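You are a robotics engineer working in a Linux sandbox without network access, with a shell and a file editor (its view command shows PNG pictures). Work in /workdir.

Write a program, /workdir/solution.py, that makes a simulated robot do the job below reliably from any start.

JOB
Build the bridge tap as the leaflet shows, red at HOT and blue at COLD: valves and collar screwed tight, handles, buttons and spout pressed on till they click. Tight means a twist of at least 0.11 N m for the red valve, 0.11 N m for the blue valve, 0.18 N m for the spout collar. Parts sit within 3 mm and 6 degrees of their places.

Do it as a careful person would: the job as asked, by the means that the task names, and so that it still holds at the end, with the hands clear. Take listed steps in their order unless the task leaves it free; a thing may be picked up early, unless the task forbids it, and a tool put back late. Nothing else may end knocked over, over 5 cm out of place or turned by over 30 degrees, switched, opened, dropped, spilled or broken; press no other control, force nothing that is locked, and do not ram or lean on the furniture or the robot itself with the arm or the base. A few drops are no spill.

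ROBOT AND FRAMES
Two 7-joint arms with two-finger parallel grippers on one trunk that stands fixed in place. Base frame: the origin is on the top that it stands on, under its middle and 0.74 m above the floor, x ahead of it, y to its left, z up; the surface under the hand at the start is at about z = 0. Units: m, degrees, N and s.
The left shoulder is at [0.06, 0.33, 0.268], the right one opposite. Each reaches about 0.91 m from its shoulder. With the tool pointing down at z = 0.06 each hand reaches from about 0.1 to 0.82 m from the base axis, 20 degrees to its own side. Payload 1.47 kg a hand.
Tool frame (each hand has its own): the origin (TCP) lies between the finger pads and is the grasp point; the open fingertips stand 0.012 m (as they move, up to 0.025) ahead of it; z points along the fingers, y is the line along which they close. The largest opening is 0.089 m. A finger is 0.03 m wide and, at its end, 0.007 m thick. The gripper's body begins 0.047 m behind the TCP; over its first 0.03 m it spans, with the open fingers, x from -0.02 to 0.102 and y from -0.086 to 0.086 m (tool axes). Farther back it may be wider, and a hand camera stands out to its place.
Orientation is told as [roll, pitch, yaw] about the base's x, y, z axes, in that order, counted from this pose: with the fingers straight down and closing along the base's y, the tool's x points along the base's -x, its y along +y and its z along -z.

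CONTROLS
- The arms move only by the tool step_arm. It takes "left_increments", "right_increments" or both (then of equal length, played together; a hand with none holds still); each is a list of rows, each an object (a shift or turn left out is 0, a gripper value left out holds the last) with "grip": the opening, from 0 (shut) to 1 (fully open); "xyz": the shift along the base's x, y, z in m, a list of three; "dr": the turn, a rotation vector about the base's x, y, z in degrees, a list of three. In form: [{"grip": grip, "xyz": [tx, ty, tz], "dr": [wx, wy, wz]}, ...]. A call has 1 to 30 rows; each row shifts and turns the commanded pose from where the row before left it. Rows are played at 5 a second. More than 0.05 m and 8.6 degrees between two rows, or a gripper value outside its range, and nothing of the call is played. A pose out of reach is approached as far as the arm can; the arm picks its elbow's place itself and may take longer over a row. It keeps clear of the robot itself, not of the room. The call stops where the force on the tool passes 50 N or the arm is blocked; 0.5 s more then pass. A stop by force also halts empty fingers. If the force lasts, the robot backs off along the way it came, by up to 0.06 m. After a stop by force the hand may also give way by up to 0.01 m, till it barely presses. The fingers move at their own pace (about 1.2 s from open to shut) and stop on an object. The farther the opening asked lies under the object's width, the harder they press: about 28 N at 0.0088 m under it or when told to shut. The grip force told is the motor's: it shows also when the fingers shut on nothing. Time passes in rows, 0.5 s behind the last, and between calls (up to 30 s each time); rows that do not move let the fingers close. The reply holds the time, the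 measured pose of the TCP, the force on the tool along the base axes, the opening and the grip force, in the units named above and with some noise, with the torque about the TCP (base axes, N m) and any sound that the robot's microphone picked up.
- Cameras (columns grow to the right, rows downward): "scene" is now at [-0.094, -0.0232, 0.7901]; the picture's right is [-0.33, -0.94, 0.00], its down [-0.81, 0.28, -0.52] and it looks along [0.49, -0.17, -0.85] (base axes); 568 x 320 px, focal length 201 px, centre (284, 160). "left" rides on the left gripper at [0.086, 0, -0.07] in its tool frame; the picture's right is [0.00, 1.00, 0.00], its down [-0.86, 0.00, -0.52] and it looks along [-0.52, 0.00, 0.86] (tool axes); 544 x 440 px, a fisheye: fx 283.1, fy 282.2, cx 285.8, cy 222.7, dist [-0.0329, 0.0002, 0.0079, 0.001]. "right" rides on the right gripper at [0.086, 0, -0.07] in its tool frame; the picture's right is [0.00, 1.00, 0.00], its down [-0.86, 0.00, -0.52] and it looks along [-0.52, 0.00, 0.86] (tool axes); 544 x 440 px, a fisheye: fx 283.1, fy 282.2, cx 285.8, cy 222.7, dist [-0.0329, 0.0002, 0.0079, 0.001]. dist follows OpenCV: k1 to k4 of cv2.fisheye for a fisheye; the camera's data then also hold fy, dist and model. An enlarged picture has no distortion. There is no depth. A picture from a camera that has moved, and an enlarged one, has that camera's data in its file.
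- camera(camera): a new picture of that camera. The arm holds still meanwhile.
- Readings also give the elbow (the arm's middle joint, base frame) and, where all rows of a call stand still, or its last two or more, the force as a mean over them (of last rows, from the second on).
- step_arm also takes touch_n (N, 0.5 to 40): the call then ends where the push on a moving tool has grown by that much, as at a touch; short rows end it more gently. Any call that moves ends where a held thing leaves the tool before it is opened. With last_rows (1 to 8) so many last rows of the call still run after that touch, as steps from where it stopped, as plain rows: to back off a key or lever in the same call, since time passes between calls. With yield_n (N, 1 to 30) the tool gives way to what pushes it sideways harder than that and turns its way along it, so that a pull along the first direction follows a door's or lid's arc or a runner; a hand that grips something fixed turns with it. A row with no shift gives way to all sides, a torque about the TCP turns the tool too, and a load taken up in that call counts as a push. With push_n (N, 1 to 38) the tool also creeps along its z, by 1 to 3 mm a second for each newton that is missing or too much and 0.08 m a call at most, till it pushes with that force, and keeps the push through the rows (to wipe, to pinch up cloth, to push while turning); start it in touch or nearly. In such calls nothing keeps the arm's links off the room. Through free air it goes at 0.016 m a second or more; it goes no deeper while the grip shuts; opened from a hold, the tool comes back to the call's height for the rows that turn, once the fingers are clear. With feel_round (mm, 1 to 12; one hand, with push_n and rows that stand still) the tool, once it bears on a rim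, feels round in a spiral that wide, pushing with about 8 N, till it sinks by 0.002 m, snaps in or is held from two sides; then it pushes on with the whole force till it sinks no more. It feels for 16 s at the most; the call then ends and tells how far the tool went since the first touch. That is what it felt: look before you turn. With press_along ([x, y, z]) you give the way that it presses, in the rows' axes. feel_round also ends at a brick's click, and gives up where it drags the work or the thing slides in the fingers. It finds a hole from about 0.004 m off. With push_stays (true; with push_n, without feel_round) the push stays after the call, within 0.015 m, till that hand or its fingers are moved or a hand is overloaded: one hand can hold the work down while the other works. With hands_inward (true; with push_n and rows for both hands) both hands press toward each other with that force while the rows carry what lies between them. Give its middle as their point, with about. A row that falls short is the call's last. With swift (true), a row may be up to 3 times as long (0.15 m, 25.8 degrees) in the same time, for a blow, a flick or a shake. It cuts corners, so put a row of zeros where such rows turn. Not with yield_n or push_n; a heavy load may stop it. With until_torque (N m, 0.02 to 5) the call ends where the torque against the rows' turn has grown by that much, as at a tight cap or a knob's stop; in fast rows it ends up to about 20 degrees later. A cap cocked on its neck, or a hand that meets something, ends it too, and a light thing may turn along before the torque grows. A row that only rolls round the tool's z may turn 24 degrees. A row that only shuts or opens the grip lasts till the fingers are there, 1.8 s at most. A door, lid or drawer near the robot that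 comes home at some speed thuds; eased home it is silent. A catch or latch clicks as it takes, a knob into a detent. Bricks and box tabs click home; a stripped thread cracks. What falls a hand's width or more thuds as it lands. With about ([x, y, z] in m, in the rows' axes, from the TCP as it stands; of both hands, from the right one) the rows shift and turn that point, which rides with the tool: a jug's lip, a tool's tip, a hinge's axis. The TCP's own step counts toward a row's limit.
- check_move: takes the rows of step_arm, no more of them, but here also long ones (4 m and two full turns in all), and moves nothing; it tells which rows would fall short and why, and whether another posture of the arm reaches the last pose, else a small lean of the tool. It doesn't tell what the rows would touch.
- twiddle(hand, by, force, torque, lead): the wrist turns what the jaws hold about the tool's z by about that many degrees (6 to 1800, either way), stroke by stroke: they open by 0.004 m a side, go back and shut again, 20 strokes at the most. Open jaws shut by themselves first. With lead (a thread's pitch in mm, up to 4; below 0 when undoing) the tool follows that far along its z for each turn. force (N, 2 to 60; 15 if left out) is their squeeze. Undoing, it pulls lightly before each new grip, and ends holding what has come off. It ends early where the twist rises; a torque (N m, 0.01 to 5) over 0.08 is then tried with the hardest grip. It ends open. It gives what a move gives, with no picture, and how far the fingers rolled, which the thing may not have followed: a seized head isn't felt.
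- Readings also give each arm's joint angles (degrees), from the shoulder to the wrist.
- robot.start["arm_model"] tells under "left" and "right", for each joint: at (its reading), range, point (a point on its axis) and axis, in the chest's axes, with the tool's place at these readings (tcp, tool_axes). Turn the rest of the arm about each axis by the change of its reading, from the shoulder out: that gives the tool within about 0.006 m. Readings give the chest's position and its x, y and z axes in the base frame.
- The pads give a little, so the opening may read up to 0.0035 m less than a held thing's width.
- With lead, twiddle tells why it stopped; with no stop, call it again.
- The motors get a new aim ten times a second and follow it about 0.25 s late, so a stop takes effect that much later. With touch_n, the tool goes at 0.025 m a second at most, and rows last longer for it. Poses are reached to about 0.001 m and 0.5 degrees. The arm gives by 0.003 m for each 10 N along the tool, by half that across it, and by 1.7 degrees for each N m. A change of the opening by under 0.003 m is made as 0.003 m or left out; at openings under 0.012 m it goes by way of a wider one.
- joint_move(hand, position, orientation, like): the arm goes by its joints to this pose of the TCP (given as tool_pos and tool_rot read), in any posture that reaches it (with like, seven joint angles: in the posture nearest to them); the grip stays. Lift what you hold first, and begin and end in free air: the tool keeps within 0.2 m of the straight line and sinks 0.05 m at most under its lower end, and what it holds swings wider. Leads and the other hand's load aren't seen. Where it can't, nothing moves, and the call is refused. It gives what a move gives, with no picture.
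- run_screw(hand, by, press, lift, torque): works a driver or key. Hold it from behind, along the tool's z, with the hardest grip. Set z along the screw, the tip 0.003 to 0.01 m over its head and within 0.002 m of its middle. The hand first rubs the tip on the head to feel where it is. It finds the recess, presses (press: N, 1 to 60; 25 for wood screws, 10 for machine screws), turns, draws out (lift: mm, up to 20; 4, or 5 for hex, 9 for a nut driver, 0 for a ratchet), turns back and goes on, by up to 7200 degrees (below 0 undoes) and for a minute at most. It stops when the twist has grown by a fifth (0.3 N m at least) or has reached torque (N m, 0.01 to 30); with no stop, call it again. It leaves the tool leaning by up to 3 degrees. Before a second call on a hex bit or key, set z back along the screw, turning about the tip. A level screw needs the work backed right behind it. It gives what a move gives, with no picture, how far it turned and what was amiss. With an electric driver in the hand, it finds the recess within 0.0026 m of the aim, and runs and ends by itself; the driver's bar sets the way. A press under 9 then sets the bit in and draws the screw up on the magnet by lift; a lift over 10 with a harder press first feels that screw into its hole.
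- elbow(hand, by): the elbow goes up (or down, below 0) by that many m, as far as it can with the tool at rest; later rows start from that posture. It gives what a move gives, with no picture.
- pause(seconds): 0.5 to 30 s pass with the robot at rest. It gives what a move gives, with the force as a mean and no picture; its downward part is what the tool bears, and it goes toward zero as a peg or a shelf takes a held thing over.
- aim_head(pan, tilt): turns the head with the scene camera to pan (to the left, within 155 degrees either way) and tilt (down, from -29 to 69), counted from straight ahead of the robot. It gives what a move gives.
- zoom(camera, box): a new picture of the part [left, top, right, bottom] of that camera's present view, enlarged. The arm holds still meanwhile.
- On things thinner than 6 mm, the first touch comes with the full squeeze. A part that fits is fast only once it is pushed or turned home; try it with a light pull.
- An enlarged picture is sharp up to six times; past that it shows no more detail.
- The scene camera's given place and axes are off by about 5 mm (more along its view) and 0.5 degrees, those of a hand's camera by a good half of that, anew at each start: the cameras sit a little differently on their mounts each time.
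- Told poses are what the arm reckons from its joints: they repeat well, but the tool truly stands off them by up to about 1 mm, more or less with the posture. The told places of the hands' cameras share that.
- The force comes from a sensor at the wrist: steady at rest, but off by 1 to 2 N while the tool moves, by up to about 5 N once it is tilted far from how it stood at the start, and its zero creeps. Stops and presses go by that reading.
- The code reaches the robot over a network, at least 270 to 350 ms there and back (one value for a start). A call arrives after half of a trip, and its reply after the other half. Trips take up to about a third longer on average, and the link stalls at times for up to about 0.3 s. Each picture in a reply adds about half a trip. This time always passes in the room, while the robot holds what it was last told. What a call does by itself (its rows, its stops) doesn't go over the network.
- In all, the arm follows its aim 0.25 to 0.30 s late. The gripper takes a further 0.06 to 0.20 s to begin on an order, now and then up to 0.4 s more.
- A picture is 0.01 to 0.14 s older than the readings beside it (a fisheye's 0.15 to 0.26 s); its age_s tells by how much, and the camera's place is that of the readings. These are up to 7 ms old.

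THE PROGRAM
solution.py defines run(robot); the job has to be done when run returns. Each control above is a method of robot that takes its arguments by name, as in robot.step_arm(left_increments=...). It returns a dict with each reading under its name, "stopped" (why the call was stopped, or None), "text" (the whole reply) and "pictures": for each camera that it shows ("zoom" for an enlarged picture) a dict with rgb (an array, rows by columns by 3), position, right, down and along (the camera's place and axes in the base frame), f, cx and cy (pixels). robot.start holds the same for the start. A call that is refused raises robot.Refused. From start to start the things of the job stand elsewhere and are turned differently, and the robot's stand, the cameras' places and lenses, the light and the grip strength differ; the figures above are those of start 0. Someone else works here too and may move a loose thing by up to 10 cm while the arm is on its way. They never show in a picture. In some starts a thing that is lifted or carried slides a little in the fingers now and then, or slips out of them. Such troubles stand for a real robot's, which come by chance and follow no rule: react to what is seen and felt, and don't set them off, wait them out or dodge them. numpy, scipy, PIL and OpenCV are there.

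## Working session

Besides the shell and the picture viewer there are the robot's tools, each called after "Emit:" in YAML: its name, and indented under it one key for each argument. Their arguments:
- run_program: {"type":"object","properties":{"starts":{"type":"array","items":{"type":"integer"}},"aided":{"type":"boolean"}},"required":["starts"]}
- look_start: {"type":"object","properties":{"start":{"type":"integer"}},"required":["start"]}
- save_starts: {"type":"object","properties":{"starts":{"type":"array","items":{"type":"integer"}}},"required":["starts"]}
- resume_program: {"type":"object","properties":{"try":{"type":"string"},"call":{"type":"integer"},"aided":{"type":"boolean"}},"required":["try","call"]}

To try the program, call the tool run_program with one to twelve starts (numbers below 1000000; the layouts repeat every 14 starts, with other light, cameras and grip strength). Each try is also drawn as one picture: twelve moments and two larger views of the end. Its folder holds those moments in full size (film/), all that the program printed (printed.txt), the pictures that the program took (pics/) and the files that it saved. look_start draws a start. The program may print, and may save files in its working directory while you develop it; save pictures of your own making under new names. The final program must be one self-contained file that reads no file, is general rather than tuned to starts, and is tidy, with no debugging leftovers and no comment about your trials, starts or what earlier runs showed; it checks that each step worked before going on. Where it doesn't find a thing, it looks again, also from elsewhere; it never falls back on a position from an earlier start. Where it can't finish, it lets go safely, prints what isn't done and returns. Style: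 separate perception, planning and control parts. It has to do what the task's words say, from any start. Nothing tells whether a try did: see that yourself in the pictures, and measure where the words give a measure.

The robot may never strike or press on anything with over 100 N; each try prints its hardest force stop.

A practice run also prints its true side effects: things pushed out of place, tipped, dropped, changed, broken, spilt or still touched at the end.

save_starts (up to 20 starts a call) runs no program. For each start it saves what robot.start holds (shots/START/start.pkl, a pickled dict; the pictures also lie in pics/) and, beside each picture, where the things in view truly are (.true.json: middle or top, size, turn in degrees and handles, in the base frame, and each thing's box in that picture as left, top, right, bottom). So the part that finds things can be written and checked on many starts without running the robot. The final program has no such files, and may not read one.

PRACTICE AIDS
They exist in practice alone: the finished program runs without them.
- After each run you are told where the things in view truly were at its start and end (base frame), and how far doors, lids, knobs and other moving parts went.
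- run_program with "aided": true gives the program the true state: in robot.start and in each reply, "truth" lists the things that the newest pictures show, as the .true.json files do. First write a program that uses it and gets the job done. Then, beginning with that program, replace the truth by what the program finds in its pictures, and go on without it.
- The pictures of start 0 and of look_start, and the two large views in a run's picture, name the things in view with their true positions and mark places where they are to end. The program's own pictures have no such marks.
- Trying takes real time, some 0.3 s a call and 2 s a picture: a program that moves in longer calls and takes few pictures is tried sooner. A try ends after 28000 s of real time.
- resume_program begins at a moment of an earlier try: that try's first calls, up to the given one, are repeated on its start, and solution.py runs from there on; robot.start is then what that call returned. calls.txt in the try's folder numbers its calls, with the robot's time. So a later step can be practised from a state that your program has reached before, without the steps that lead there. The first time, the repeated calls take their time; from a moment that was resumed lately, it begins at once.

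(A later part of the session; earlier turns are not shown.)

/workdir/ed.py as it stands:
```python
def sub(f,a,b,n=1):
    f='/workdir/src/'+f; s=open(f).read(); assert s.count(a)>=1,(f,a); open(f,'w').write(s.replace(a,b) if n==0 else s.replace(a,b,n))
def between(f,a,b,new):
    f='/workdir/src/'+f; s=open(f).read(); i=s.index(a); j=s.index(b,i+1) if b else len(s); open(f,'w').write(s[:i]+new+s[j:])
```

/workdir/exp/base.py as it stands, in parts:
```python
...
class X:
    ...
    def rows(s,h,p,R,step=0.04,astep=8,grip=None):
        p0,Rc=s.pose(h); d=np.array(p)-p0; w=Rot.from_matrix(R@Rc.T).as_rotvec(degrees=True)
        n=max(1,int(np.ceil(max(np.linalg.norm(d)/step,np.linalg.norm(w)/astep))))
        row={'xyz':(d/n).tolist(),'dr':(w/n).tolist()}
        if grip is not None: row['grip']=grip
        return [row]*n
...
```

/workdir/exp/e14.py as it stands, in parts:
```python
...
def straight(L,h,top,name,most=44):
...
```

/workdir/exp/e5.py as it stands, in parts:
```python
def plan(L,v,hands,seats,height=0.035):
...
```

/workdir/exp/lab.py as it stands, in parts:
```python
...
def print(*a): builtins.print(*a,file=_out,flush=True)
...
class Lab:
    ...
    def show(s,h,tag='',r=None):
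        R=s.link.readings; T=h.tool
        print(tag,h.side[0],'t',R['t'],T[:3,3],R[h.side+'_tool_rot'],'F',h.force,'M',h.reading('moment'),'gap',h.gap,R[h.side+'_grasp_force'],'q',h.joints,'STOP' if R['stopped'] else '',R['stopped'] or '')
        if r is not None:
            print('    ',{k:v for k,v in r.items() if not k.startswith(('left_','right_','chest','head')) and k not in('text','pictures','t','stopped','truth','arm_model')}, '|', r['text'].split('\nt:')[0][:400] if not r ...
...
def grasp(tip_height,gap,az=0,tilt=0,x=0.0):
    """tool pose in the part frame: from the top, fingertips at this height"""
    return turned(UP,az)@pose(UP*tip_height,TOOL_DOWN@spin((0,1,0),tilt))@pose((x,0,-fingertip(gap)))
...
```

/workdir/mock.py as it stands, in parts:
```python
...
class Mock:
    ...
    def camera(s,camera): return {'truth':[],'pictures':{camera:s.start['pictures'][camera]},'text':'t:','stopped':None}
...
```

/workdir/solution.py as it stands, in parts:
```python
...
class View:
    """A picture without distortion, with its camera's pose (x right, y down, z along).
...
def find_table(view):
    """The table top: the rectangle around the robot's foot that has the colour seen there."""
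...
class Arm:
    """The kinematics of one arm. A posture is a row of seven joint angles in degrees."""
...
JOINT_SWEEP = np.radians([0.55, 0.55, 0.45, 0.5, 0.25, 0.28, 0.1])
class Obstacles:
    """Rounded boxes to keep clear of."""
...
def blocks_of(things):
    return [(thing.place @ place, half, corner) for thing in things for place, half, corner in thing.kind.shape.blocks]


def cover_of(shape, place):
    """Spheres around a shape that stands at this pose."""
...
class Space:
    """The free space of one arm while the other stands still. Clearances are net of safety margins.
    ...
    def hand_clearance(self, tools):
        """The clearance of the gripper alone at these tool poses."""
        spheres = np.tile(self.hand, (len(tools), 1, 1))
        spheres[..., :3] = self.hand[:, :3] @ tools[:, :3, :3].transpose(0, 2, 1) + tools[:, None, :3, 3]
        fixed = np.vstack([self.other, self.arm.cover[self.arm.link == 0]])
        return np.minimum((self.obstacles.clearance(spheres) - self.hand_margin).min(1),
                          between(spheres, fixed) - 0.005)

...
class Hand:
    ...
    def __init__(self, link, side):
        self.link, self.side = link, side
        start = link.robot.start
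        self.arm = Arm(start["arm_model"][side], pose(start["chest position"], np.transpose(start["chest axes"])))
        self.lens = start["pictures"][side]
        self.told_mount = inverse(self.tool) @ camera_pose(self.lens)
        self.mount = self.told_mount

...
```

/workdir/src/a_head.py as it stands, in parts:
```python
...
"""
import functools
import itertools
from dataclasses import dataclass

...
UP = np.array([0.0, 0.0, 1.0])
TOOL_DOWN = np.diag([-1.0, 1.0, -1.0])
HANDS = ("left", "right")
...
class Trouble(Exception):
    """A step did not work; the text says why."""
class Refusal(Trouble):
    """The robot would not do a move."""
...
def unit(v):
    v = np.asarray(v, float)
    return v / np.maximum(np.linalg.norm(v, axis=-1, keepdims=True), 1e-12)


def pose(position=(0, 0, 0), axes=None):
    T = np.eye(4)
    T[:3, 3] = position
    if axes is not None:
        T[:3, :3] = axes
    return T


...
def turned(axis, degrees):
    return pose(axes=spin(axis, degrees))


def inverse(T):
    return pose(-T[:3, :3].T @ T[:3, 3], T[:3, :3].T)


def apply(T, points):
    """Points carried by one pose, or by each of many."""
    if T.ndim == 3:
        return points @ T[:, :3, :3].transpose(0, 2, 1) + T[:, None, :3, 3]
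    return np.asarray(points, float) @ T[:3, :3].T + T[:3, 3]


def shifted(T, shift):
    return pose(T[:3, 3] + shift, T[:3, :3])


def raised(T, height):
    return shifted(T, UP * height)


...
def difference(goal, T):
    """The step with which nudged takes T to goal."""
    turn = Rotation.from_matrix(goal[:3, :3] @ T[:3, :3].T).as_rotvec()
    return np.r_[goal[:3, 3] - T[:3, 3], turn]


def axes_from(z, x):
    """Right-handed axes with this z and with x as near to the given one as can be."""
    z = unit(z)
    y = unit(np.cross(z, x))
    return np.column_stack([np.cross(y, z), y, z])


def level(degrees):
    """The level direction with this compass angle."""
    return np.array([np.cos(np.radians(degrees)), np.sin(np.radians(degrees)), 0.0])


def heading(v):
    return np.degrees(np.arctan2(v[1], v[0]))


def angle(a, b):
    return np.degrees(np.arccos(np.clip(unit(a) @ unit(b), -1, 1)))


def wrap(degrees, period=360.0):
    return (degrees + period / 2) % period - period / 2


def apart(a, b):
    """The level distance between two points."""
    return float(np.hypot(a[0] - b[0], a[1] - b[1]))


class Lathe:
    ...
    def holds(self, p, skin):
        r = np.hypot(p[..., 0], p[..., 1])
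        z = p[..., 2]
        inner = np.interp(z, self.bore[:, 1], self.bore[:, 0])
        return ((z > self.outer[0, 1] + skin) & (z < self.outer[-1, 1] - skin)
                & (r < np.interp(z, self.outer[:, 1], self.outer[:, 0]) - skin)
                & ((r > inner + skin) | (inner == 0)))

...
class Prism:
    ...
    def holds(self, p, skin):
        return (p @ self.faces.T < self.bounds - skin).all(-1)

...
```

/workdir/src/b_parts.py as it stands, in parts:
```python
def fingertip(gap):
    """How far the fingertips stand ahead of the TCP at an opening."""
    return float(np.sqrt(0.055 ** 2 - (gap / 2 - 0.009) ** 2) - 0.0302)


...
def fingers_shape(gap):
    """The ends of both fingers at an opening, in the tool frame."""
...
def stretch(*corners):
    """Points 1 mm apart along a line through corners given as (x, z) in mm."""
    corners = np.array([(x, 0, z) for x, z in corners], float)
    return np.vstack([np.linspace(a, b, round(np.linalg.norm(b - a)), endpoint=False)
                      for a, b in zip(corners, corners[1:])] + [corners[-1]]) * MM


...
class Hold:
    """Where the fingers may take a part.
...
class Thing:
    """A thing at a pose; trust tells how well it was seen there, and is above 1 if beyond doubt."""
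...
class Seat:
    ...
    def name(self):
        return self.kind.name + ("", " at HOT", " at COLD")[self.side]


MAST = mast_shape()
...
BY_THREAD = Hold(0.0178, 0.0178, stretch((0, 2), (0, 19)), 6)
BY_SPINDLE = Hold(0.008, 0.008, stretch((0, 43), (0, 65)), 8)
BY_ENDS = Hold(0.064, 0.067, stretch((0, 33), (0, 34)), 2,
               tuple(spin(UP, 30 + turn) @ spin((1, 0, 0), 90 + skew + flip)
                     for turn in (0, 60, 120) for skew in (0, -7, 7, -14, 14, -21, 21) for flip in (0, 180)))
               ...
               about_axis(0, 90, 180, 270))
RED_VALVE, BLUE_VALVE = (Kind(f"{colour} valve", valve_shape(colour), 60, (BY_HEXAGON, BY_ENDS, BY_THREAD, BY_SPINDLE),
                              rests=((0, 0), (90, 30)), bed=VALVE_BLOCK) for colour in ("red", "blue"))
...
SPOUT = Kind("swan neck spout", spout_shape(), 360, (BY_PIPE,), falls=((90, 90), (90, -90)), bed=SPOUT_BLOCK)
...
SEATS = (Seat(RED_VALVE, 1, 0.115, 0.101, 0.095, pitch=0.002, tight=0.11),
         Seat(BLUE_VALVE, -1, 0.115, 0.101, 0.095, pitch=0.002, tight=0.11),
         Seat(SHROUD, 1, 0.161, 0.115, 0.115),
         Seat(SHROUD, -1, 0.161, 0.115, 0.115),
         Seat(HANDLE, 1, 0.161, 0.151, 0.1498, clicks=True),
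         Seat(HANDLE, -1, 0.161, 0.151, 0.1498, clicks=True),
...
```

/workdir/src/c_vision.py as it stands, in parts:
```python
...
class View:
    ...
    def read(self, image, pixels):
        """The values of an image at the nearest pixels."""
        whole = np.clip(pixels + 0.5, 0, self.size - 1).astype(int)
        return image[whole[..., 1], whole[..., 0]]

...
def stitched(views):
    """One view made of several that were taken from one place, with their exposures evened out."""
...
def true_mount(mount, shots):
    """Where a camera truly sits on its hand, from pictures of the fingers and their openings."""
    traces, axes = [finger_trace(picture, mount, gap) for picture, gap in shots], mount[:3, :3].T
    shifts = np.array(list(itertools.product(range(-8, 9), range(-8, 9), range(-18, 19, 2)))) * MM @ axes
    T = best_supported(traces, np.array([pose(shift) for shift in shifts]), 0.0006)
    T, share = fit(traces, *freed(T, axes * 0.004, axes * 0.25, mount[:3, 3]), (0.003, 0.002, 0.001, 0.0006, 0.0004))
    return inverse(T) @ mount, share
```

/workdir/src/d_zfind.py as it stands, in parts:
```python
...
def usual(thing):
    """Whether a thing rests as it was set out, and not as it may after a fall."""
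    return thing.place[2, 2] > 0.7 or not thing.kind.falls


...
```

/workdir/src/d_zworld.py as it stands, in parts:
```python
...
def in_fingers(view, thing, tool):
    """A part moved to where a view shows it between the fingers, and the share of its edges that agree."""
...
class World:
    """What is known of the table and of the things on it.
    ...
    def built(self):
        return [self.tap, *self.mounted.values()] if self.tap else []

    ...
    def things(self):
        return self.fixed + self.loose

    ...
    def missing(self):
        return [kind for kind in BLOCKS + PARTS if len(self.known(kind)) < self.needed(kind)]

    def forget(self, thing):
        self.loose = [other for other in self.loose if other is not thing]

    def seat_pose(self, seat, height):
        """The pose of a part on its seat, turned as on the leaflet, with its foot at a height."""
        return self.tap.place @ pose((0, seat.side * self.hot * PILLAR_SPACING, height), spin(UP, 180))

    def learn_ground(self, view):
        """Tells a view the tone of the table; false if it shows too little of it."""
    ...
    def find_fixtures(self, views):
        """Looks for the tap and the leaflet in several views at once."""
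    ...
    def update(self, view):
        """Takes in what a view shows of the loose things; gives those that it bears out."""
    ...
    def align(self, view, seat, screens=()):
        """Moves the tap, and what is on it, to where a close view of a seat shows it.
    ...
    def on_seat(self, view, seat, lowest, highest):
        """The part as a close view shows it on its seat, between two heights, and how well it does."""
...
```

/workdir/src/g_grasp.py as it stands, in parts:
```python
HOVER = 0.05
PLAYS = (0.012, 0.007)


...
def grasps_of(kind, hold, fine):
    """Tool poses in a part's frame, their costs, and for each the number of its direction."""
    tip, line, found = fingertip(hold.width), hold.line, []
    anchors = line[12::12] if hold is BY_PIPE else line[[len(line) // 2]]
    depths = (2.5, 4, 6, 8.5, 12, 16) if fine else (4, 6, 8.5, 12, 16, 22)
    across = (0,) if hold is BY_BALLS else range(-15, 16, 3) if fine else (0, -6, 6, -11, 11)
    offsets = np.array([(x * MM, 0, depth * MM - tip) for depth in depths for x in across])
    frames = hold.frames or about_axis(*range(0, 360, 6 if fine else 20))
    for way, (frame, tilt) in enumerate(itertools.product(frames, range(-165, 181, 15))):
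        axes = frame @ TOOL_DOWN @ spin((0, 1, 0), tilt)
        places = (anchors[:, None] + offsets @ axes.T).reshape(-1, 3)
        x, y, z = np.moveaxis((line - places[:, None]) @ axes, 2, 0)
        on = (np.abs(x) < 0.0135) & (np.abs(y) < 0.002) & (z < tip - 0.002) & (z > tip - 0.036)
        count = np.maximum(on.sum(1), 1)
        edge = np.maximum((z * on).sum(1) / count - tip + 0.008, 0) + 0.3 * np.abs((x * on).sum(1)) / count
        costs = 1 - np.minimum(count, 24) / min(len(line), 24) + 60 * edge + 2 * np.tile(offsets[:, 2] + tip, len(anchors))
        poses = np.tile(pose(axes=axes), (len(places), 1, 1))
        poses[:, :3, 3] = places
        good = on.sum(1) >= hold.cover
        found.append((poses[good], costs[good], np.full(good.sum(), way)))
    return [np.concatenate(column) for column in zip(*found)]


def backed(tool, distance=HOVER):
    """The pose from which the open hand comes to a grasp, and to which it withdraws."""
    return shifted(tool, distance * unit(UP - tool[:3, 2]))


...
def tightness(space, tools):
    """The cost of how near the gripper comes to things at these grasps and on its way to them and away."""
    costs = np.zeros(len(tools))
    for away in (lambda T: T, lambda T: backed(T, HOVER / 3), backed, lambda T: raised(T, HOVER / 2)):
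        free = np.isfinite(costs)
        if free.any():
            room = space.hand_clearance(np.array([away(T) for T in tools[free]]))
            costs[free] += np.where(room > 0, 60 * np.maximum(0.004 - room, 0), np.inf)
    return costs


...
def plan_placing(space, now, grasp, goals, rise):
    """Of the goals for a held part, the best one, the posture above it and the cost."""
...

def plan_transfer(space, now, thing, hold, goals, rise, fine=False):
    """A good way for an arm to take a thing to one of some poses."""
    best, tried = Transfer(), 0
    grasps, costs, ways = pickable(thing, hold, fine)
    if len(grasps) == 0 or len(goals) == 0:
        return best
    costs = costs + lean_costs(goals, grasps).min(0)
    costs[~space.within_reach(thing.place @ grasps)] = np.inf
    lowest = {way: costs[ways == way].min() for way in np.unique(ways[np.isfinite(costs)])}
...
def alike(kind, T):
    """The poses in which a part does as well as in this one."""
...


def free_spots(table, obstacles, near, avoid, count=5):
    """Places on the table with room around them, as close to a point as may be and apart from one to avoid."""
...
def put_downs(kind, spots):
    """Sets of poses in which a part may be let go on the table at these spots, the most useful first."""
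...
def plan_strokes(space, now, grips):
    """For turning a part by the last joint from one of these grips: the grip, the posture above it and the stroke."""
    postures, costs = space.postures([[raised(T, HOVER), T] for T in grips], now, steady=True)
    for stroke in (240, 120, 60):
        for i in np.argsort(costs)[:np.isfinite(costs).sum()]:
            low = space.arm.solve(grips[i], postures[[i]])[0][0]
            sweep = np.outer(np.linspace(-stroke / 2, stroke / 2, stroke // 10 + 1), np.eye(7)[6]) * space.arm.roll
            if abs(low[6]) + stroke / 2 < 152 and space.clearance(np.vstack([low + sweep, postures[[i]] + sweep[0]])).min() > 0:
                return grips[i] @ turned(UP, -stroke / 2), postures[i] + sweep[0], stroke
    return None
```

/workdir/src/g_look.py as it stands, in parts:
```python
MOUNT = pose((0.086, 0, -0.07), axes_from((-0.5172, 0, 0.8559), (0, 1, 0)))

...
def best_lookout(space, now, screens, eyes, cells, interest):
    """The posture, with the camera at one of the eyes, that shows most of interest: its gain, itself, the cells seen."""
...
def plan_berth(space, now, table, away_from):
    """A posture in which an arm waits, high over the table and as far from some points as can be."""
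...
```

```bash
cd /workdir && df -h . | tail -1; ls runs/021_start16/pics | head -12; python3 - <<'EOF'
from ed import *
f='b_parts.py'
sub(f,"BY_SPINDLE = Hold(0.008, 0.008, stretch((0, 43), (0, 65)), 8)\n","")
sub(f,", BY_SPINDLE)",")")
sub(f,"stretch((0, 33), (0, 34)), 2,","np.outer((0, 0.066), UP), 2,")
f='g_grasp.py'
sub(f,"line[[len(line) // 2]]","line.mean(0, keepdims=True)")
sub(f,"(np.abs(y) < 0.002)","(np.abs(y) < hold.width / 2 + 0.001)")
sub(f,"60 * np.maximum(0.004 - room, 0), np.inf)","200 * np.maximum(0.004 - room, 0), np.inf)")
sub(f,"PLAYS = (0.012, 0.007)\n","")
sub(f,"def plan_transfer(space, now, thing, hold, goals, rise, fine=False):","def plan_transfer(space, now, thing, hold, goals, rise, fine):")
sub(f,"return grips[i] @ turned(UP, -stroke / 2), postures[i] + sweep[0], stroke\n    return None","return costs[i] + 240 / stroke, postures[i] + sweep[0], stroke\n    return np.inf, None, 0")
sub(f,"the grip, the posture above it and the stroke","the cost, the posture to begin from and the stroke")
EOF
cat > src/h_control.py <<'EOF'
# ======================================================================
# CONTROL
# ======================================================================

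FULL_GAP = 0.0888
DOWN = [0.0, 0.0, -1.0]


def camera_pose(picture):
    return pose(picture["position"], axes_from(picture["along"], picture["right"]))


class Link:
    """The line to the robot; it keeps the newest readings and counts the clicks that are heard."""

    def __init__(self, robot):
        self.robot, self.readings, self.clicks = robot, dict(robot.start), 0
        self.hands = [Hand(self, side) for side in HANDS]

    def call(self, name, **arguments):
        try:
            reply = getattr(self.robot, name)(**arguments)
        except self.robot.Refused as refusal:
            raise Refusal(f"{name} was refused: {refusal}") from None
        self.readings.update(reply)
        self.clicks += any(sound in str(reply.get("heard")) for sound in ("snap", "click"))
        return reply


class Hand:
    """One arm with its gripper and its camera. load is the thing that it holds, placed in the tool frame."""

    def __init__(self, link, side):
        self.link, self.side, self.load = link, side, None
        start = link.robot.start
        self.arm = Arm(start["arm_model"][side], pose(start["chest position"], np.transpose(start["chest axes"])))
        self.lens = start["pictures"][side]
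        self.told_mount = inverse(self.tool) @ camera_pose(self.lens)
        self.mount = self.told_mount

    def reading(self, name):
        return np.array(self.link.readings[f"{self.side}_{name}"], float)

    @property
    def tool(self):
        turn = Rotation.from_euler("xyz", self.reading("tool_rot"), degrees=True)
        return pose(self.reading("tool_pos"), turn.as_matrix() @ TOOL_DOWN)

    @property
    def joints(self):
        return self.reading("joint angles")

    @property
    def gap(self):
        return float(self.reading("finger_gap"))

    @property
    def force(self):
        return self.reading("contact_force")

    @property
    def other(self):
        return next(hand for hand in self.link.hands if hand is not self)

    @property
    def spheres(self):
        return self.arm.spheres(self.joints, self.gap)

    @property
    def held(self):
        """The thing in the fingers, placed in the base frame."""
        return Thing(self.load.kind, self.tool @ self.load.place)

    @property
    def empty(self):
        return self.gap < 0.008

    def checked(self, reply, may_stop=False):
        """Whether a move was stopped; it is trouble if it may not be, or if the load is lost."""
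        if self.load and (self.empty or "left the tool" in (reply["stopped"] or "")):
            raise Trouble(f"the {self.load.kind.name} slipped out of the fingers")
        if reply["stopped"] and not may_stop:
            raise Trouble(f"the {self.side} arm was stopped: {reply['stopped']}")
        return bool(reply["stopped"])

    def play(self, rows, **options):
        """Plays rows; true if one of the options ended them."""
        return self.checked(self.link.call("step_arm", **{f"{self.side}_increments": rows}, **options), bool(options))

    def glide(self, goal, stride=0.02, **options):
        """Moves the tool straight to a pose."""
        step = difference(goal, self.tool)
        turn = np.degrees(step[3:])
        count = int(np.clip(np.ceil(max(np.linalg.norm(step[:3]) / stride, np.linalg.norm(turn) / 8)), 1, 28))
        return self.play([{"xyz": (step[:3] / count).tolist(), "dr": (turn / count).tolist()}] * count, **options)

    def creep(self, goal):
        """Moves the tool gently to a pose, where nothing should be in its way."""
        if self.glide(goal, 0.005, touch_n=7):
            self.relieve()
            raise Trouble(f"the {self.side} hand met something")

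    def settle(self, goal):
        """Brings the tool as exactly as it can to a pose that is close by."""
        for _ in range(3):
            step = difference(goal, self.tool)
            if np.linalg.norm(step[:3]) < 0.00035 and np.linalg.norm(step[3:]) < np.radians(0.35):
                break
            self.glide(goal, 0.01)

    def shift(self, shift):
        self.play([{"xyz": [float(v) for v in shift]}, {}, {}])

    def relieve(self, zero=np.zeros(3)):
        """Gives way till little force is left on the tool."""
        for _ in range(4):
            if np.linalg.norm(self.force - zero) > 4:
                self.shift((self.force - zero) * (0.00013, 0.00013, 0.0003))

    def grip(self, gap):
        self.play([{"grip": float(np.clip(gap / FULL_GAP, 0, 1))}])

    def swing(self, posture):
        """Goes by the joints to a posture."""
        goal = self.arm.tool([posture])[0]
        with warnings.catch_warnings():
            warnings.simplefilter("ignore")
            turn = Rotation.from_matrix(goal[:3, :3] @ TOOL_DOWN).as_euler("xyz", degrees=True)
        self.checked(self.link.call("joint_move", hand=self.side, position=goal[:3, 3].tolist(),
                                    orientation=turn.tolist(), like=[float(q) for q in posture]))

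    def follow(self, route, hop):
        """Follows a route in hops so short that the joints go straight."""
        for a, b in zip(route, route[1:]):
            for posture in np.linspace(a, b, 2 + int(np.abs(b - a) @ JOINT_SWEEP / hop))[1:]:
                self.swing(posture)
        self.play([{}])

    def press(self, zero):
        """Presses down harder and harder till something clicks; true if it did."""
        clicks, top = self.link.clicks, self.tool[2, 3]
        for _ in range(16):
            force = self.force - zero
            if self.link.clicks > clicks or np.linalg.norm(force) > 43 or self.tool[2, 3] < top - 0.006:
                break
            self.shift(force * (0.0001, 0.0001, 0) - UP * (0.003 if force[2] < 10 else 0.0015))
        self.relieve(zero)
        return self.link.clicks > clicks

    def turn(self, degrees, pitch, pace, **options):
        """Turns the tool clockwise about the vertical, following a thread; gives how far it went."""
        count, before = int(np.ceil(abs(degrees) / pace)), heading(self.tool[:3, 0])
        row = {"dr": [0, 0, -degrees / count], "xyz": [0, 0, -pitch * degrees / count / 360]}
        self.play([row] * count + [{}, {}] * (count == 1), **options)
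        return degrees / 2 + wrap(before - heading(self.tool[:3, 0]) - degrees / 2)

    def pixel_of(self, point):
        """Where a point is in the fisheye picture."""
        x, y, z = apply(inverse(self.tool @ self.mount), point)
        off = np.arctan2(np.hypot(x, y), z)
        bent = off * (1 + sum(k * off ** (2 * n + 2) for n, k in enumerate(self.lens["dist"])))
        return np.array([self.lens["cx"], self.lens["cy"]]) + self.lens["f"] * bent * unit([x, y])

    def picture(self, centre, half):
        """An enlarged picture of a square of the fisheye picture."""
        centre = np.clip(centre, half, np.array(self.lens["rgb"].shape[1::-1]) - half)
        box = [int(v) for v in np.r_[centre - half, centre + half]]
        return self.link.call("zoom", camera=self.side, box=box)["pictures"]["zoom"]

    def zoom(self, centre, half):
        picture = self.picture(centre, half)
        tool, own = camera_pose(picture) @ inverse(self.told_mount), self.spheres
        own = own[np.linalg.norm(own[:, :3] - apply(tool, (0, 0, 0.01)), axis=1) > 0.04 + 0.3 * self.gap]
        return View(picture, tool @ self.mount, np.vstack([own, self.other.spheres]),
                    [(fingers_shape(self.gap), tool)])

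    def framing(self, point, radius):
        """The middle and half size of the square that shows what is within a radius of a point."""
        distance = np.linalg.norm(point - (self.tool @ self.mount)[:3, 3])
        return self.pixel_of(point), np.clip(self.lens["f"] * np.arctan(radius / distance), 40, 170)

    def look(self, point, radius):
        return self.zoom(*self.framing(point, radius))

    def look_about(self):
        """A view of most of what the camera can see."""
        centre, half = np.array([self.lens["cx"], self.lens["cy"]]), 0.35 * self.lens["f"]
        return stitched([self.zoom(centre + 0.97 * half * np.array(corner), half)
                         for corner in itertools.product((-1, 1), (-1, 1))])

    def calibrate(self):
        """Finds where the camera truly sits, from the look of the fingers; true if they were made out."""
        shots = []
        for gap in (FULL_GAP, 0.04, 0.016):
            self.grip(gap)
            self.play([{}])
            shots.append((self.picture(*self.framing(apply(self.tool, (0, 0, 0.005)), 0.03 + gap / 2)), self.gap))
        mount, share = true_mount(self.told_mount, shots)
        if share > 0.7:
            self.mount = mount
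        return share > 0.7


EOF
cat > src/i_crew.py <<'EOF'
class Crew:
    """Moves the two arms through the world, one at a time while the other waits, and looks at things."""

    def __init__(self, robot):
        self.link, self.rng = Link(robot), np.random.default_rng(0)
        self.hands, scene = self.link.hands, robot.start["pictures"]["scene"]
        view = View(scene, camera_pose(scene), np.vstack([hand.spheres for hand in self.hands]))
        table = find_table(view, np.array([hand.arm.shoulder for hand in self.hands]))
        self.world, self.calibrated = World(table), set()
        self.cells = table.cells(0.035)
        self.interest = np.exp(-(np.linalg.norm(self.cells - table.place[:3, 3] / 2, axis=1) / 0.7) ** 2)
        self.berths = {hand: plan_berth(self.space(hand, FULL_GAP, hand.other.spheres), hand.joints, table,
                                        np.array([hand.other.arm.shoulder, table.place[:3, 3]])) for hand in self.hands}

    def space(self, hand, gap, other=None, load=None):
        """The free space of a hand; unless its spheres are given, the other arm is taken to be at its berth."""
        other = hand.other.arm.spheres(self.berths[hand.other], hand.other.gap) if other is None else other
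        return Space(hand.arm, other, self.world.blocks, gap, load, -1.0 if self.world.leaflet else 0.27)

    def travel(self, hand, posture):
        load = cover_of(*hand.load.screen) if hand.load else None
        for hop in (0.9, 0.4, 0.2):
            route = self.space(hand, hand.gap, hand.other.spheres, load).route(hand.joints, posture, self.rng)
            try:
                if route is not None:
                    return hand.follow(route, hop)
            except Refusal:
                continue
        raise Trouble(f"the {hand.side} arm found no way")

    def park(self, hand):
        if np.abs(hand.joints - self.berths[hand]).max() > 12:
            self.travel(hand, self.berths[hand])

    def send(self, hand, posture, gap=None):
        """Gets the other arm out of the way, sets the fingers and takes an arm to a posture."""
        self.park(hand.other)
        if gap is not None and gap < hand.gap:
            hand.grip(gap)
        self.travel(hand, posture)
        if gap is not None and gap > hand.gap + 0.002:
            hand.grip(gap)

    def go_looking(self, hands, eyes, cells, interest):
        """Takes one of the hands to where it sees most of interest; gives it and the cells in sight."""
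        screens, options = Obstacles(blocks_of(self.world.fixed) + MAST.blocks), []
        for hand in hands:
            gain, posture, seen = best_lookout(self.space(hand, LOOKING_GAP), hand.joints, screens, eyes, cells, interest)
            waiting = np.abs(hand.joints - self.berths[hand]).max() < 12
            options.append((gain * (0.9 if waiting else 1), hand, posture, seen))
        gain, hand, posture, seen = max(options, key=lambda option: option[0])
        if gain == 0:
            return None, None
        self.send(hand, posture, LOOKING_GAP)
        if hand not in self.calibrated and hand.calibrate():
            self.calibrated.add(hand)
        return hand, seen

    def look_wide(self, hands, height):
        """A view of the part of the table that has been seen least, or None."""
        hand, seen = self.go_looking(hands, self.world.table.cells(0.14) + UP * height, self.cells, self.interest)
        if hand is None:
            return None
        self.interest = self.interest * np.where(seen, 0.1, 1)
        self.interest /= self.interest.max()
        return hand.look_about()

    def inspect(self, point):
        """Looks at the table around a point from near by; gives the loose things that are seen there."""
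        foot, turn = point * (1, 1, 0), self.rng.uniform(0, 60)
        ring = [level(turn + 60 * k) for k in range(6)]
        cells = np.array([foot] + [foot + radius * way for radius in (0.02, 0.045, 0.09) for way in ring])
        interest = np.repeat((4.0, 1.5, 0.7, 0.3), (1, 6, 6, 6))
        for height, radius in ((0.29, 0.06), (0.4, 0.15)):
            eyes = np.array([point + radius * way + UP * height for way in ring])
            hand, seen = self.go_looking(self.hands, eyes, cells, interest)
            if hand is not None and seen[0]:
                return self.world.update(hand.look(point, 0.14))
        return []

    def survey(self):
        """Finds the tap, the leaflet and as many of the other things as can be found."""
        world, views = self.world, []
        for count in range(8):
            view = self.look_wide([self.hands[count]] if count < 2 else self.hands, 0.5)
            if view is not None and world.learn_ground(view):
                views.append(view)
            if world.tap is None and count >= 1:
                world.find_fixtures(views[-4:])
            while world.tap and views:
                world.update(views.pop(0))
            if world.tap and (count >= 3 or not world.missing()):
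                break
        if world.tap is None:
            raise Trouble("the tap with its labels was not found")
        if not world.known(SPOUT):
            with contextlib.suppress(Trouble):
                self.locate(SPOUT, looks=3)

    def wonder_about(self, point):
        """Makes the next wide looks go to the surroundings of a point first."""
        self.interest = 0.05 + np.exp(-(np.linalg.norm(self.cells - point * (1, 1, 0), axis=1) / 0.2) ** 2)

    def locate(self, kind, choice=0, looks=14):
        """A loose thing of a kind, freshly seen from near by."""
        world, checked = self.world, []
        for count in range(looks):
            known = world.known(kind)
            hints = [thing.middle for thing in world.loose if thing.kind is kind.bed or thing.trust < 1]
            hints = [hint for hint in hints if all(apart(hint, point) > 0.05 for point in checked)]
            if known:
                thing = known[choice % len(known) if known[-1].trust > 1 else 0]
                found = [new for new in self.inspect(thing.middle) if new.kind is kind]
                if found:
                    return max(found, key=lambda new: new.trust - 4 * apart(new.middle, thing.middle))
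                self.wonder_about(thing.middle)
                thing.trust -= 1
                if thing.trust < -0.5:
                    world.forget(thing)
            elif hints and count % 3 != 1:
                checked.append(hints[0])
                self.inspect(hints[0])
            else:
                view = self.look_wide(self.hands, 0.5 if count < 5 else 0.36)
                if count >= 4:
                    world.fallen.add(kind)
                if view is not None:
                    world.update(view)
        raise Trouble(f"the {kind.name} was not found")


EOF
cat > src/j_job.py <<'EOF'
# ======================================================================
# THE JOB
# ======================================================================

ATTEMPTS = 6
PLAY, LEAST_PLAY = 0.012, 0.007
CLEAR = 0.035


def let_go_height(seat):
    """The height of a part's foot when the fingers leave it; a valve drops the last of its way."""
    return seat.mouth - 0.008 if seat.kind.period == 60 else seat.rest


def squared(kind, T, seat_pose):
    """The pose on a seat that takes the least turning of a part that is now at T."""
    off = heading((seat_pose[:3, :3].T @ T[:3, :3])[:, 0])
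    return seat_pose @ turned(UP, off - wrap(off, kind.period) if kind.period > 60 else off)


def from_above(T, height, gap):
    """The tool pointing down the axis of a thing at T, with its fingertips at a height above the foot."""
    return T @ pose(UP * (height + fingertip(gap)), TOOL_DOWN)


class Fitter:
    """Puts the parts on the tap. fast holds the seats whose parts have clicked or are tight."""

    def __init__(self, crew):
        self.crew, self.world, self.hands = crew, crew.world, crew.hands
        self.fast, self.screwed = set(), {}

    def install(self, seat):
        """Does one step of the leaflet, and tries again where something goes wrong."""
        for attempt in range(ATTEMPTS):
            try:
                if seat not in self.world.mounted:
                    self.bring(seat, attempt)
                if seat.pitch and seat not in self.fast:
                    self.screw(seat)
                if seat.clicks and seat not in self.fast:
                    self.press(seat)
                return
            except Trouble as trouble:
                last = trouble
                self.recover(seat)
        raise last

    def bring(self, seat, attempt):
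        """Fetches a part and sets it on its seat; one that cannot go there at once is first put down elsewhere."""
        moved = False
        for _ in range(5):
            thing = self.crew.locate(seat.kind, attempt)
            hand, transfer, direct = self.choose(thing, seat, moved)
            if not self.pick(hand, thing, transfer):
                continue
            if direct:
                return self.insert(hand, seat, transfer)
            self.put_down(hand, transfer.goals, transfer.gap)
            moved = True
        raise Trouble(f"the {seat.kind.name} could not be picked up")

    def spots(self, avoid):
        obstacles = Obstacles(blocks_of(self.world.things) + MAST.blocks
                              + [(pose(hand.arm.shoulder * (1, 1, 0)), (0, 0, 0.3), 0.13) for hand in self.hands])
        return free_spots(self.world.table, obstacles, self.world.tap.place[:3, 3], avoid * (1, 1, 0))

    def choose(self, thing, seat, moved):
        """The hand and the transfer for a thing, and whether it takes it to its seat or to a free spot."""
        kind, height = thing.kind, let_go_height(seat)
        ways = [(False, True), (False, False), (True, True), (True, False)]
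        for fine, direct in sorted(ways, key=lambda way: moved and not way[1]):
            sets = [alike(kind, self.world.seat_pose(seat, height))] if direct else put_downs(kind, self.spots(thing.middle))
            for goals in sets:
                options = [(hand, plan_transfer(self.crew.space(hand, hold.width + (LEAST_PLAY if fine else PLAY)),
                                                hand.joints, thing, hold, goals,
                                                seat.mouth + CLEAR - height if direct else HOVER, fine))
                           for hand in self.hands for hold in kind.holds[:1 if direct else None]]
                hand, transfer = min(options, key=lambda option: option[1].cost)
                if transfer.hold:
                    return hand, transfer, direct
        raise Trouble(f"the {kind.name} cannot be reached")

    def pick(self, hand, thing, transfer):
        """Takes a thing up; false if it is no longer where it was seen."""
        self.crew.send(hand, transfer.posture, transfer.gap)
        seen = [new for new in self.world.update(hand.look(thing.middle, max(0.07, thing.kind.shape.radius)))
                if new.kind is thing.kind and np.linalg.norm(new.middle - thing.middle) < 0.012
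                and angle(new.place[:3, 2], thing.place[:3, 2]) < 15]
        if not seen:
            return False
        spun = heading((thing.place[:3, :3].T @ seen[0].place[:3, :3])[:, 0])
        place = seen[0].place @ turned(UP, -(spun - wrap(spun, thing.kind.period) if thing.kind.period > 60 else spun))
        tool = place @ transfer.grasp
        if self.crew.space(hand, transfer.gap).hand_clearance(tool[None])[0] < -0.0012:
            return False
        hand.glide(backed(tool))
        hand.creep(backed(tool, 0.02))
        hand.settle(backed(tool, 0.02))
        hand.creep(tool)
        hand.grip(0)
        if not transfer.hold.least - 0.004 < hand.gap < transfer.hold.width + 0.0025:
            hand.grip(transfer.gap)
            raise Trouble(f"the {thing.kind.name} did not come between the fingers as it should")
        self.world.forget(seen[0])
        hand.load = Thing(thing.kind, inverse(hand.tool) @ place)
        hand.load.place[1, 3] -= hand.load.place[1, :3] @ transfer.hold.line[0] + hand.load.place[1, 3] if transfer.hold is not BY_ENDS else 0
        way = place[:3, 2] if place[2, 2] > 0.9 else UP
        hand.glide(shifted(hand.tool, way * HOVER), 0.012)
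        self.look_at_load(hand)
        return True

    def look_at_load(self, hand, view=None):
        """Finds how a part sits in the fingers now."""
        held = hand.held
        view = view or hand.look(apply(held.place, UP * 0.02) if held.kind is SPOUT else held.middle, 0.045)
        tool = view.screens[0][1]
        thing, share = in_fingers(view, Thing(held.kind, tool @ hand.load.place), tool)
        if share > 0.4:
            hand.load = Thing(held.kind, inverse(tool) @ thing.place)

    def carry(self, hand, goals, rise, gap):
        """Takes a held part to above one of the goals, and gives that goal."""
        goal, posture, _ = plan_placing(self.crew.space(hand, gap), hand.joints, inverse(hand.load.place), goals, rise)
        if goal is None:
            raise Trouble(f"the {hand.load.kind.name} cannot be set down as it is held")
        self.crew.send(hand, posture)
        return goal

    def release(self, hand, gap):
        """Opens the fingers and withdraws them; gives the thing as it was let go."""
        thing, hand.load = hand.held, None
        hand.grip(gap)
        hand.creep(backed(hand.tool, 0.025))
        hand.glide(backed(hand.tool, 0.025))
        return thing

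    def put_down(self, hand, goals, gap):
        goal = self.carry(hand, goals, HOVER, gap)
        self.look_at_load(hand)
        tool = goal @ inverse(hand.load.place)
        hand.glide(raised(tool, 0.02))
        hand.glide(raised(tool, -0.002), 0.003, touch_n=3)
        thing = self.release(hand, gap)
        self.world.loose.append(thing)
        if thing.place[2, 2] < 0.95:
            self.world.fallen.add(thing.kind)

    def aim(self, hand, seat):
        """Lines a held part up with its seat, just above it; gives by how much higher the seat seems."""
        for _ in range(3):
            foot = hand.held.place[:3, 3]
            view = hand.look((foot + self.world.seat_pose(seat, seat.mouth)[:3, 3]) / 2 + UP * 0.006, 0.055)
            self.look_at_load(hand, view)
            rise, share = self.world.align(view, seat, [hand.held.screen])
            if share <= 0.4:
                raise Trouble("the tap was not made out")
            goal = squared(seat.kind, hand.held.place, self.world.seat_pose(seat, seat.mouth + rise + 0.012))
            step = difference(goal, hand.held.place)
            hand.settle(goal @ inverse(hand.load.place))
            if np.linalg.norm(step[:3]) < 0.003 and np.linalg.norm(step[3:]) < np.radians(3):
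                break
        return rise

    def insert(self, hand, seat, transfer):
        height = let_go_height(seat)
        self.carry(hand, transfer.goals, seat.mouth + CLEAR - height, transfer.gap)
        hand.glide(raised(hand.tool, -0.012), 0.005, touch_n=5)
        rise, zero = self.aim(hand, seat), hand.force
        for attempt in range(3):
            if attempt:
                hand.play([{}] * 3, push_n=8, feel_round=4, press_along=DOWN)
            hand.glide(raised(hand.tool, height + rise - 0.0015 - hand.held.place[2, 3]), 0.003, touch_n=4)
            if hand.held.place[2, 3] - rise < height + 0.002:
                break
        else:
            hand.relieve(zero)
            raise Trouble(f"the {seat.name} did not go in")
        if seat.clicks and hand.press(zero):
            self.fast.add(seat)
        hand.relieve(zero)
        self.world.mounted[seat] = self.release(hand, transfer.gap)
        self.check(hand, seat)

    def check(self, hand, seat):
        """Makes sure that a part is on its seat, as a hand sees it from where it is; gives the seat's seeming rise."""
        world, height = self.world, seat.home if seat in self.fast else seat.rest
        height -= 0 if seat in self.fast else self.screwed.get(seat, 0) / 360 * seat.pitch
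        world.mounted.pop(seat, None)
        place = world.seat_pose(seat, height)
        view = hand.look(apply(place, UP * 0.015), 0.06)
        rise, _ = world.align(view, seat, [(seat.kind.shape, place)])
        thing, support = world.on_seat(view, seat, height + rise - 0.002, seat.mouth + rise)
        thing.place[2, 3] -= rise
        off = thing.place[2, 3] - height
        if support < 0.3 and seat not in self.fast:
            world.fallen.add(seat.kind)
            raise Trouble(f"the {seat.name} is not on its seat")
        world.mounted[seat] = Thing(seat.kind, squared(seat.kind, thing.place, world.seat_pose(seat, height)))
        if abs(off) > 0.003:
            raise Trouble(f"the {seat.name} does not sit right")
        return rise

    def screw(self, seat):
        """Screws a part tight, stroke by stroke."""
        hold, gap = seat.kind.holds[0], seat.kind.holds[0].width + 0.009
        height, step = (0.0225, 60) if seat.kind.period else (0.01, 20)

        def grips(rise):
            place = raised(self.world.mounted[seat].place, rise)
            return np.array([from_above(place @ turned(UP, turn), height, hold.least) for turn in range(0, 360, step)])

        plans = [(hand, *plan_strokes(self.crew.space(hand, gap), hand.joints, grips(0))) for hand in self.hands]
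        hand, _, posture, stroke = min(plans, key=lambda plan: plan[1])
        if posture is None:
            raise Trouble(f"the {seat.name} cannot be reached for turning")
        self.crew.send(hand, posture, gap)
        options = grips(self.check(hand, seat))
        grip = options[(options[:, :3, 0] @ hand.tool[:3, 0]).argmax()]
        if not seat.kind.period:
            grip = pose(grip[:3, 3], axes_from(-UP, hand.tool[:3, 0]))
        hand.glide(raised(grip, 0.025))
        hand.creep(grip)
        while seat not in self.fast:
            hand.settle(grip)
            went = self.stroke(hand, seat, stroke)
            hand.grip(gap)
            if seat not in self.fast:
                grip = raised(grip, -went / 360 * seat.pitch)
                hand.turn(-went, 0, 24)
        hand.glide(raised(hand.tool, HOVER), 0.01)
        self.check(hand, seat)

    def stroke(self, hand, seat, stroke):
        """Grips a part and turns it through a stroke or till it is tight: briskly at first, by feel near the end."""
        hold, zero, went = seat.kind.holds[0], hand.reading("moment")[2], 0.0
        thread, before = (seat.rest - seat.home) / seat.pitch * 360, self.screwed.get(seat, 0)
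        if before > thread + 400:
            raise Trouble(f"the {seat.name} does not get tight")
        hand.grip(0)
        if not hold.least - 0.004 < hand.gap < hold.width + 0.0025:
            raise Trouble(f"the {seat.name} was not gripped as it should be")
        twist, easy = 0.0, 4
        while went < stroke - 2.5:
            free = min(stroke, thread - 60 - before) - went
            if free > 15 and easy >= 4:
                went, easy = went + hand.turn(free, seat.pitch, 20, until_torque=0.1), 0
            else:
                went += hand.turn(min(stroke - went, 5 if twist < 0.05 else 3 if twist < seat.tight else 1.5), seat.pitch, 20)
                twist = hand.reading("moment")[2] - zero
                easy = easy + 1 if twist < 0.05 else 0
            self.screwed[seat] = before + went
            if twist > 2.4 * seat.tight:
                self.fast.add(seat)
                break
        return went

    def press(self, seat):
        """Presses a part home with the shut fingertips."""
        thing = self.world.mounted[seat]
        top = thing.kind.shape.cloud[:, 2].max()
        at = thing.place @ pose((0.05 if seat.kind is SPOUT else 0, 0, 0))
        tools = [from_above(at @ turned(UP, turn), top + 0.003, 0) for turn in range(0, 360, 30)]
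        plans = [(hand, *self.crew.space(hand, 0).postures([[raised(T, HOVER), T] for T in tools], hand.joints))
                 for hand in self.hands]
        hand, postures, costs = min(plans, key=lambda plan: plan[2].min())
        if not np.isfinite(costs).any():
            raise Trouble(f"the {seat.name} cannot be reached for pressing")
        self.crew.send(hand, postures[costs.argmin()], 0)
        rise, zero = self.check(hand, seat), hand.force
        tool = shifted(tools[costs.argmin()], self.world.mounted[seat].place[:3, 3] - thing.place[:3, 3] + UP * rise)
        hand.glide(raised(tool, 0.005))
        hand.glide(raised(tool, -0.008), 0.003, touch_n=4)
        if hand.press(zero):
            self.fast.add(seat)
        hand.glide(raised(tool, HOVER))
        self.check(hand, seat)
        if seat not in self.fast:
            raise Trouble(f"the {seat.name} did not click")

    def recover(self, seat):
        """After trouble: gets the hands free and clear of things, and sets down what they still hold."""
        for hand in self.hands:
            with contextlib.suppress(Trouble):
                self.free(hand, seat)

    def free(self, hand, seat):
        load, hand.load = hand.load, None
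        hand.play([{}] * 5)
        if load and hand.empty:
            self.world.fallen.add(load.kind)
            self.crew.wonder_about(hand.tool[:3, 3])
        elif load:
            hand.load = load
        elif hand.reading("grasp_force") > 5 and not hand.empty:
            hand.grip(hand.gap + LEAST_PLAY)
        if self.crew.space(hand, hand.gap).hand_clearance(hand.tool[None])[0] < 0.02:
            hand.glide(raised(hand.tool, HOVER) if hand.load else backed(hand.tool), 0.005, touch_n=15)
        if hand.load:
            goals = np.vstack(list(put_downs(load.kind, self.spots(np.zeros(3))))[:2])
            self.put_down(hand, goals, hand.gap + PLAY)


def run(robot):
    todo, fitter = list(SEATS), None
    try:
        fitter = Fitter(Crew(robot))
        fitter.crew.survey()
        while todo:
            fitter.install(todo[0])
            todo.pop(0)
        print("The tap is built.")
    except Trouble as trouble:
        print(f"Stopped because {trouble}. Not done: {', '.join(seat.name for seat in todo)}.")
    for hand in fitter.hands if fitter else ():
        with contextlib.suppress(Trouble):
            fitter.crew.park(hand)
EOF
python3 - <<'EOF'
from ed import *
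sub('a_head.py','import functools\nimport itertools\n','import contextlib\nimport functools\nimport itertools\nimport warnings\n')
sub('g_look.py','MOUNT = pose','LOOKING_GAP = 0.016\nMOUNT = pose')
EOF
cat > exp/debug.py <<'EOF'


# ---- development logging (not part of the final program) ----
import pickle, time, builtins, traceback
np.set_printoptions(precision=4, suppress=True, linewidth=220)
_out = open('out.txt', 'w'); _D = dict(views=[], events=[], link=None, zooms=0)
def _log(*a): builtins.print('%6.1f' % (_D['link'].readings['t'] if _D['link'] else 0), *a, file=_out, flush=True)
def _mm(v): return '[' + ' '.join('%.1f' % (1000 * x) for x in np.ravel(v)) + ']'
def _step(a, b): d = difference(a, b); return _mm(d[:3]) + '[' + ' '.join('%.1f' % x for x in np.degrees(d[3:])) + ']'
def _pack(t): return (t.kind.name, t.place.copy(), t.trust)
def _state(w): return dict(table=(w.table.place, w.table.half), tap=w.tap and _pack(w.tap), leaflet=w.leaflet and _pack(w.leaflet), hot=w.hot, loose=[_pack(t) for t in w.loose], mounted={SEATS.index(s): _pack(t) for s, t in w.mounted.items()}, fallen=[k.name for k in w.fallen])
def _event(kind, **k): _D['events'].append(dict(kind=kind, t=_D['link'].readings['t'], **k))
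def _wrap(owner, name):
    def deco(f):
        old = getattr(owner, name) if owner else globals()[name]
        new = lambda *a, **k: f(old, *a, **k)
        setattr(owner, name, new) if owner else globals().__setitem__(name, new)
    return deco
_calls = open('moves.txt', 'w')
@_wrap(Link, 'call')
def _(old, s, name, **k):
    _D['link'] = s; _D['n'] = _D.get('n', 0) + 1
    try: r = old(s, name, **k)
    except Refusal as e: _log('REFUSED', str(e)[:200]); raise
    if name == 'zoom': _D['zooms'] += 1
    else:
        h = k.get('hand') or ('left' if 'left_increments' in k else 'right'); rows = k.get(h + '_increments')
        builtins.print(_D['n'], r['t'], name[:4], h[0], (len(rows), {a: np.round(b, 4).tolist() for a, b in rows[0].items()}) if rows else np.round(k.get('like', [])), {a: b for a, b in k.items() if a in ('touch_n', 'until_torque', 'feel_round', 'push_n')} or '', '|', r[h + '_tool_pos'], r[h + '_tool_rot'], 'F', r[h + '_contact_force'], 'M', r[h + '_moment'], r[h + '_finger_gap'], r[h + '_grasp_force'], np.round(r[h + '_joint angles']), r.get('heard') or '', (r['stopped'] or '')[:150], file=_calls, flush=True)
        if r.get('heard'): _log('   heard', r['heard'], 'F', r[h + '_contact_force'])
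        if r['stopped'] and not any(w in r['stopped'] for w in ('touch', 'push on')): _log('   stopped', _D['n'], r['stopped'][:170])
    return r
@_wrap(Hand, 'zoom')
def _(old, s, *a):
    v = old(s, *a); v.id = _D['zooms']
    _D['views'].append(dict(id=v.id, f=v.f, cx=v.centre[0] + .5, cy=v.centre[1] + .5, camera=v.camera, body=v.body, tool=v.screens[0][1], gap=s.gap, hand=s.side, t=s.link.readings['t'])); return v
@_wrap(None, 'stitched')
def _(old, views): v = old(views); v.id = tuple(x.id for x in views); return v
@_wrap(None, 'true_mount')
def _(old, mount, shots): m, share = old(mount, shots); _log('mount', _step(m, mount), '%.2f' % share); return m, share
@_wrap(World, 'find_fixtures')
def _(old, w, views): old(w, views); _log('fixtures', w.tap and (_mm(w.tap.place[:2, 3]), round(heading(w.tap.place[:3, 0]), 1), w.hot), w.leaflet and _mm(w.leaflet.place[:2, 3]))
@_wrap(World, 'update')
def _(old, w, view):
    _event('update', view=view.id, world=_state(w)); t = time.process_time(); won = old(w, view)
    _log(' view', view.id, '%.1fs' % (time.process_time() - t), ', '.join('%s%s %.2f' % (t.kind.name.replace('index ', '').replace('swan neck ', ''), '' if usual(t) else '(fallen)', t.trust) for t in won), '| missing', [k.name for k in w.missing()] or ''); return won
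@_wrap(None, 'in_fingers')
def _(old, view, thing, tool):
    _event('held', view=view.id, thing=_pack(thing)); new, share = old(view, thing, tool)
    _log('  held', view.id, _step(inverse(tool) @ new.place, inverse(tool) @ thing.place), '%.2f' % share); return new, share
@_wrap(World, 'align')
def _(old, w, view, seat, screens=()):
    _event('align', view=view.id, world=_state(w), seat=SEATS.index(seat), screens=[p for _, p in screens]); a = w.seat_pose(seat, 0); rise, share = old(w, view, seat, screens)
    _log('  align', view.id, _mm((w.seat_pose(seat, 0) - a)[:2, 3]), '->', _mm(w.seat_pose(seat, 0)[:2, 3]), 'yaw %.2f rise %.1f share %.2f' % (heading(w.tap.place[:3, 0]), rise * 1000, share)); return rise, share
@_wrap(World, 'on_seat')
def _(old, w, view, seat, low, high):
    _event('on_seat', view=view.id, world=_state(w), seat=SEATS.index(seat), low=low, high=high); t, s = old(w, view, seat, low, high)
    _log('  on_seat', view.id, _step(t.place, w.seat_pose(seat, low + 0.002)), '%.2f' % s); return t, s
@_wrap(Fitter, 'install')
def _(old, f, seat): _D['world'] = f.world; _log('=====', seat.name, 'call', _D['n']); return old(f, seat)
@_wrap(Fitter, 'choose')
def _(old, f, thing, seat, moved):
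    t = time.process_time(); h, tr, d = old(f, thing, seat, moved)
    _log(' plan', _mm(thing.middle), h.side, 'direct' if d else 'RELAY', 'cost %.1f gap %.1f lean %.0f/%.0f' % (tr.cost, tr.gap * 1000, angle((thing.place @ tr.grasp)[:3, 2], -UP), angle(tr.grasp[:3, 2], -UP)), '%.1fs' % (time.process_time() - t)); return h, tr, d
@_wrap(Fitter, 'pick')
def _(old, f, h, thing, tr): ok = old(f, h, thing, tr); _log(' picked' if ok else ' NOT THERE', 'gap', h.gap, h.reading('grasp_force')); return ok
@_wrap(Fitter, 'release')
def _(old, f, h, gap): _log(' release foot', _mm(h.held.place[:3, 3]), 'F', h.force); return old(f, h, gap)
@_wrap(Fitter, 'stroke')
def _(old, f, h, seat, stroke):
    went = old(f, h, seat, stroke)
    if seat in f.fast: _log(' tight after %.0f' % f.screwed[seat], 'M', h.reading('moment'), 'F', h.force, h.gap, h.side)
    return went
@_wrap(Fitter, 'recover')
def _(old, f, seat):
    import sys; e = sys.exc_info(); _log('TROUBLE', e[1], [x.name for x in traceback.extract_tb(e[2]) if x.name not in ('_', '<lambda>')], 'call', _D['n']); _D['troubles'] = _D.get('troubles', 0) + 1; return old(f, seat)
_run = run
def run(robot):
    try: _run(robot)
    except Exception: _log(traceback.format_exc()); builtins.print('CRASH', traceback.format_exc()[-300:])
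    finally:
        _log('END troubles', _D.get('troubles', 0)); pickle.dump(dict(views=_D['views'], events=_D['events']), open('log.pkl', 'wb'))
EOF
cat > mk.sh <<'EOF'
#!/bin/bash
cd /workdir; cat src/*.py "$@" > solution.py; python3 -m pyflakes solution.py 2>/dev/null | grep -v "redefinition of unused '_'"; python3 -c "compile(open('solution.py').read(),'s','exec')"
EOF
chmod +x mk.sh; ./mk.sh exp/debug.py; ls src
```

```text
/dev/vda        252G  2.3G   79G   3% /
000_left.json
000_left.png
000_right.json
000_right.png
000_scene.json
000_scene.png
005_zoom.json
005_zoom.png
006_zoom.json
006_zoom.png
007_zoom.json
007_zoom.png
a_head.py
b_parts.py
b_room.py
c_vision.py
d_table.py
d_zfind.py
d_zworld.py
e_arm.py
f_plan.py
g_grasp.py
g_look.py
h_control.py
i_crew.py
j_job.py
```

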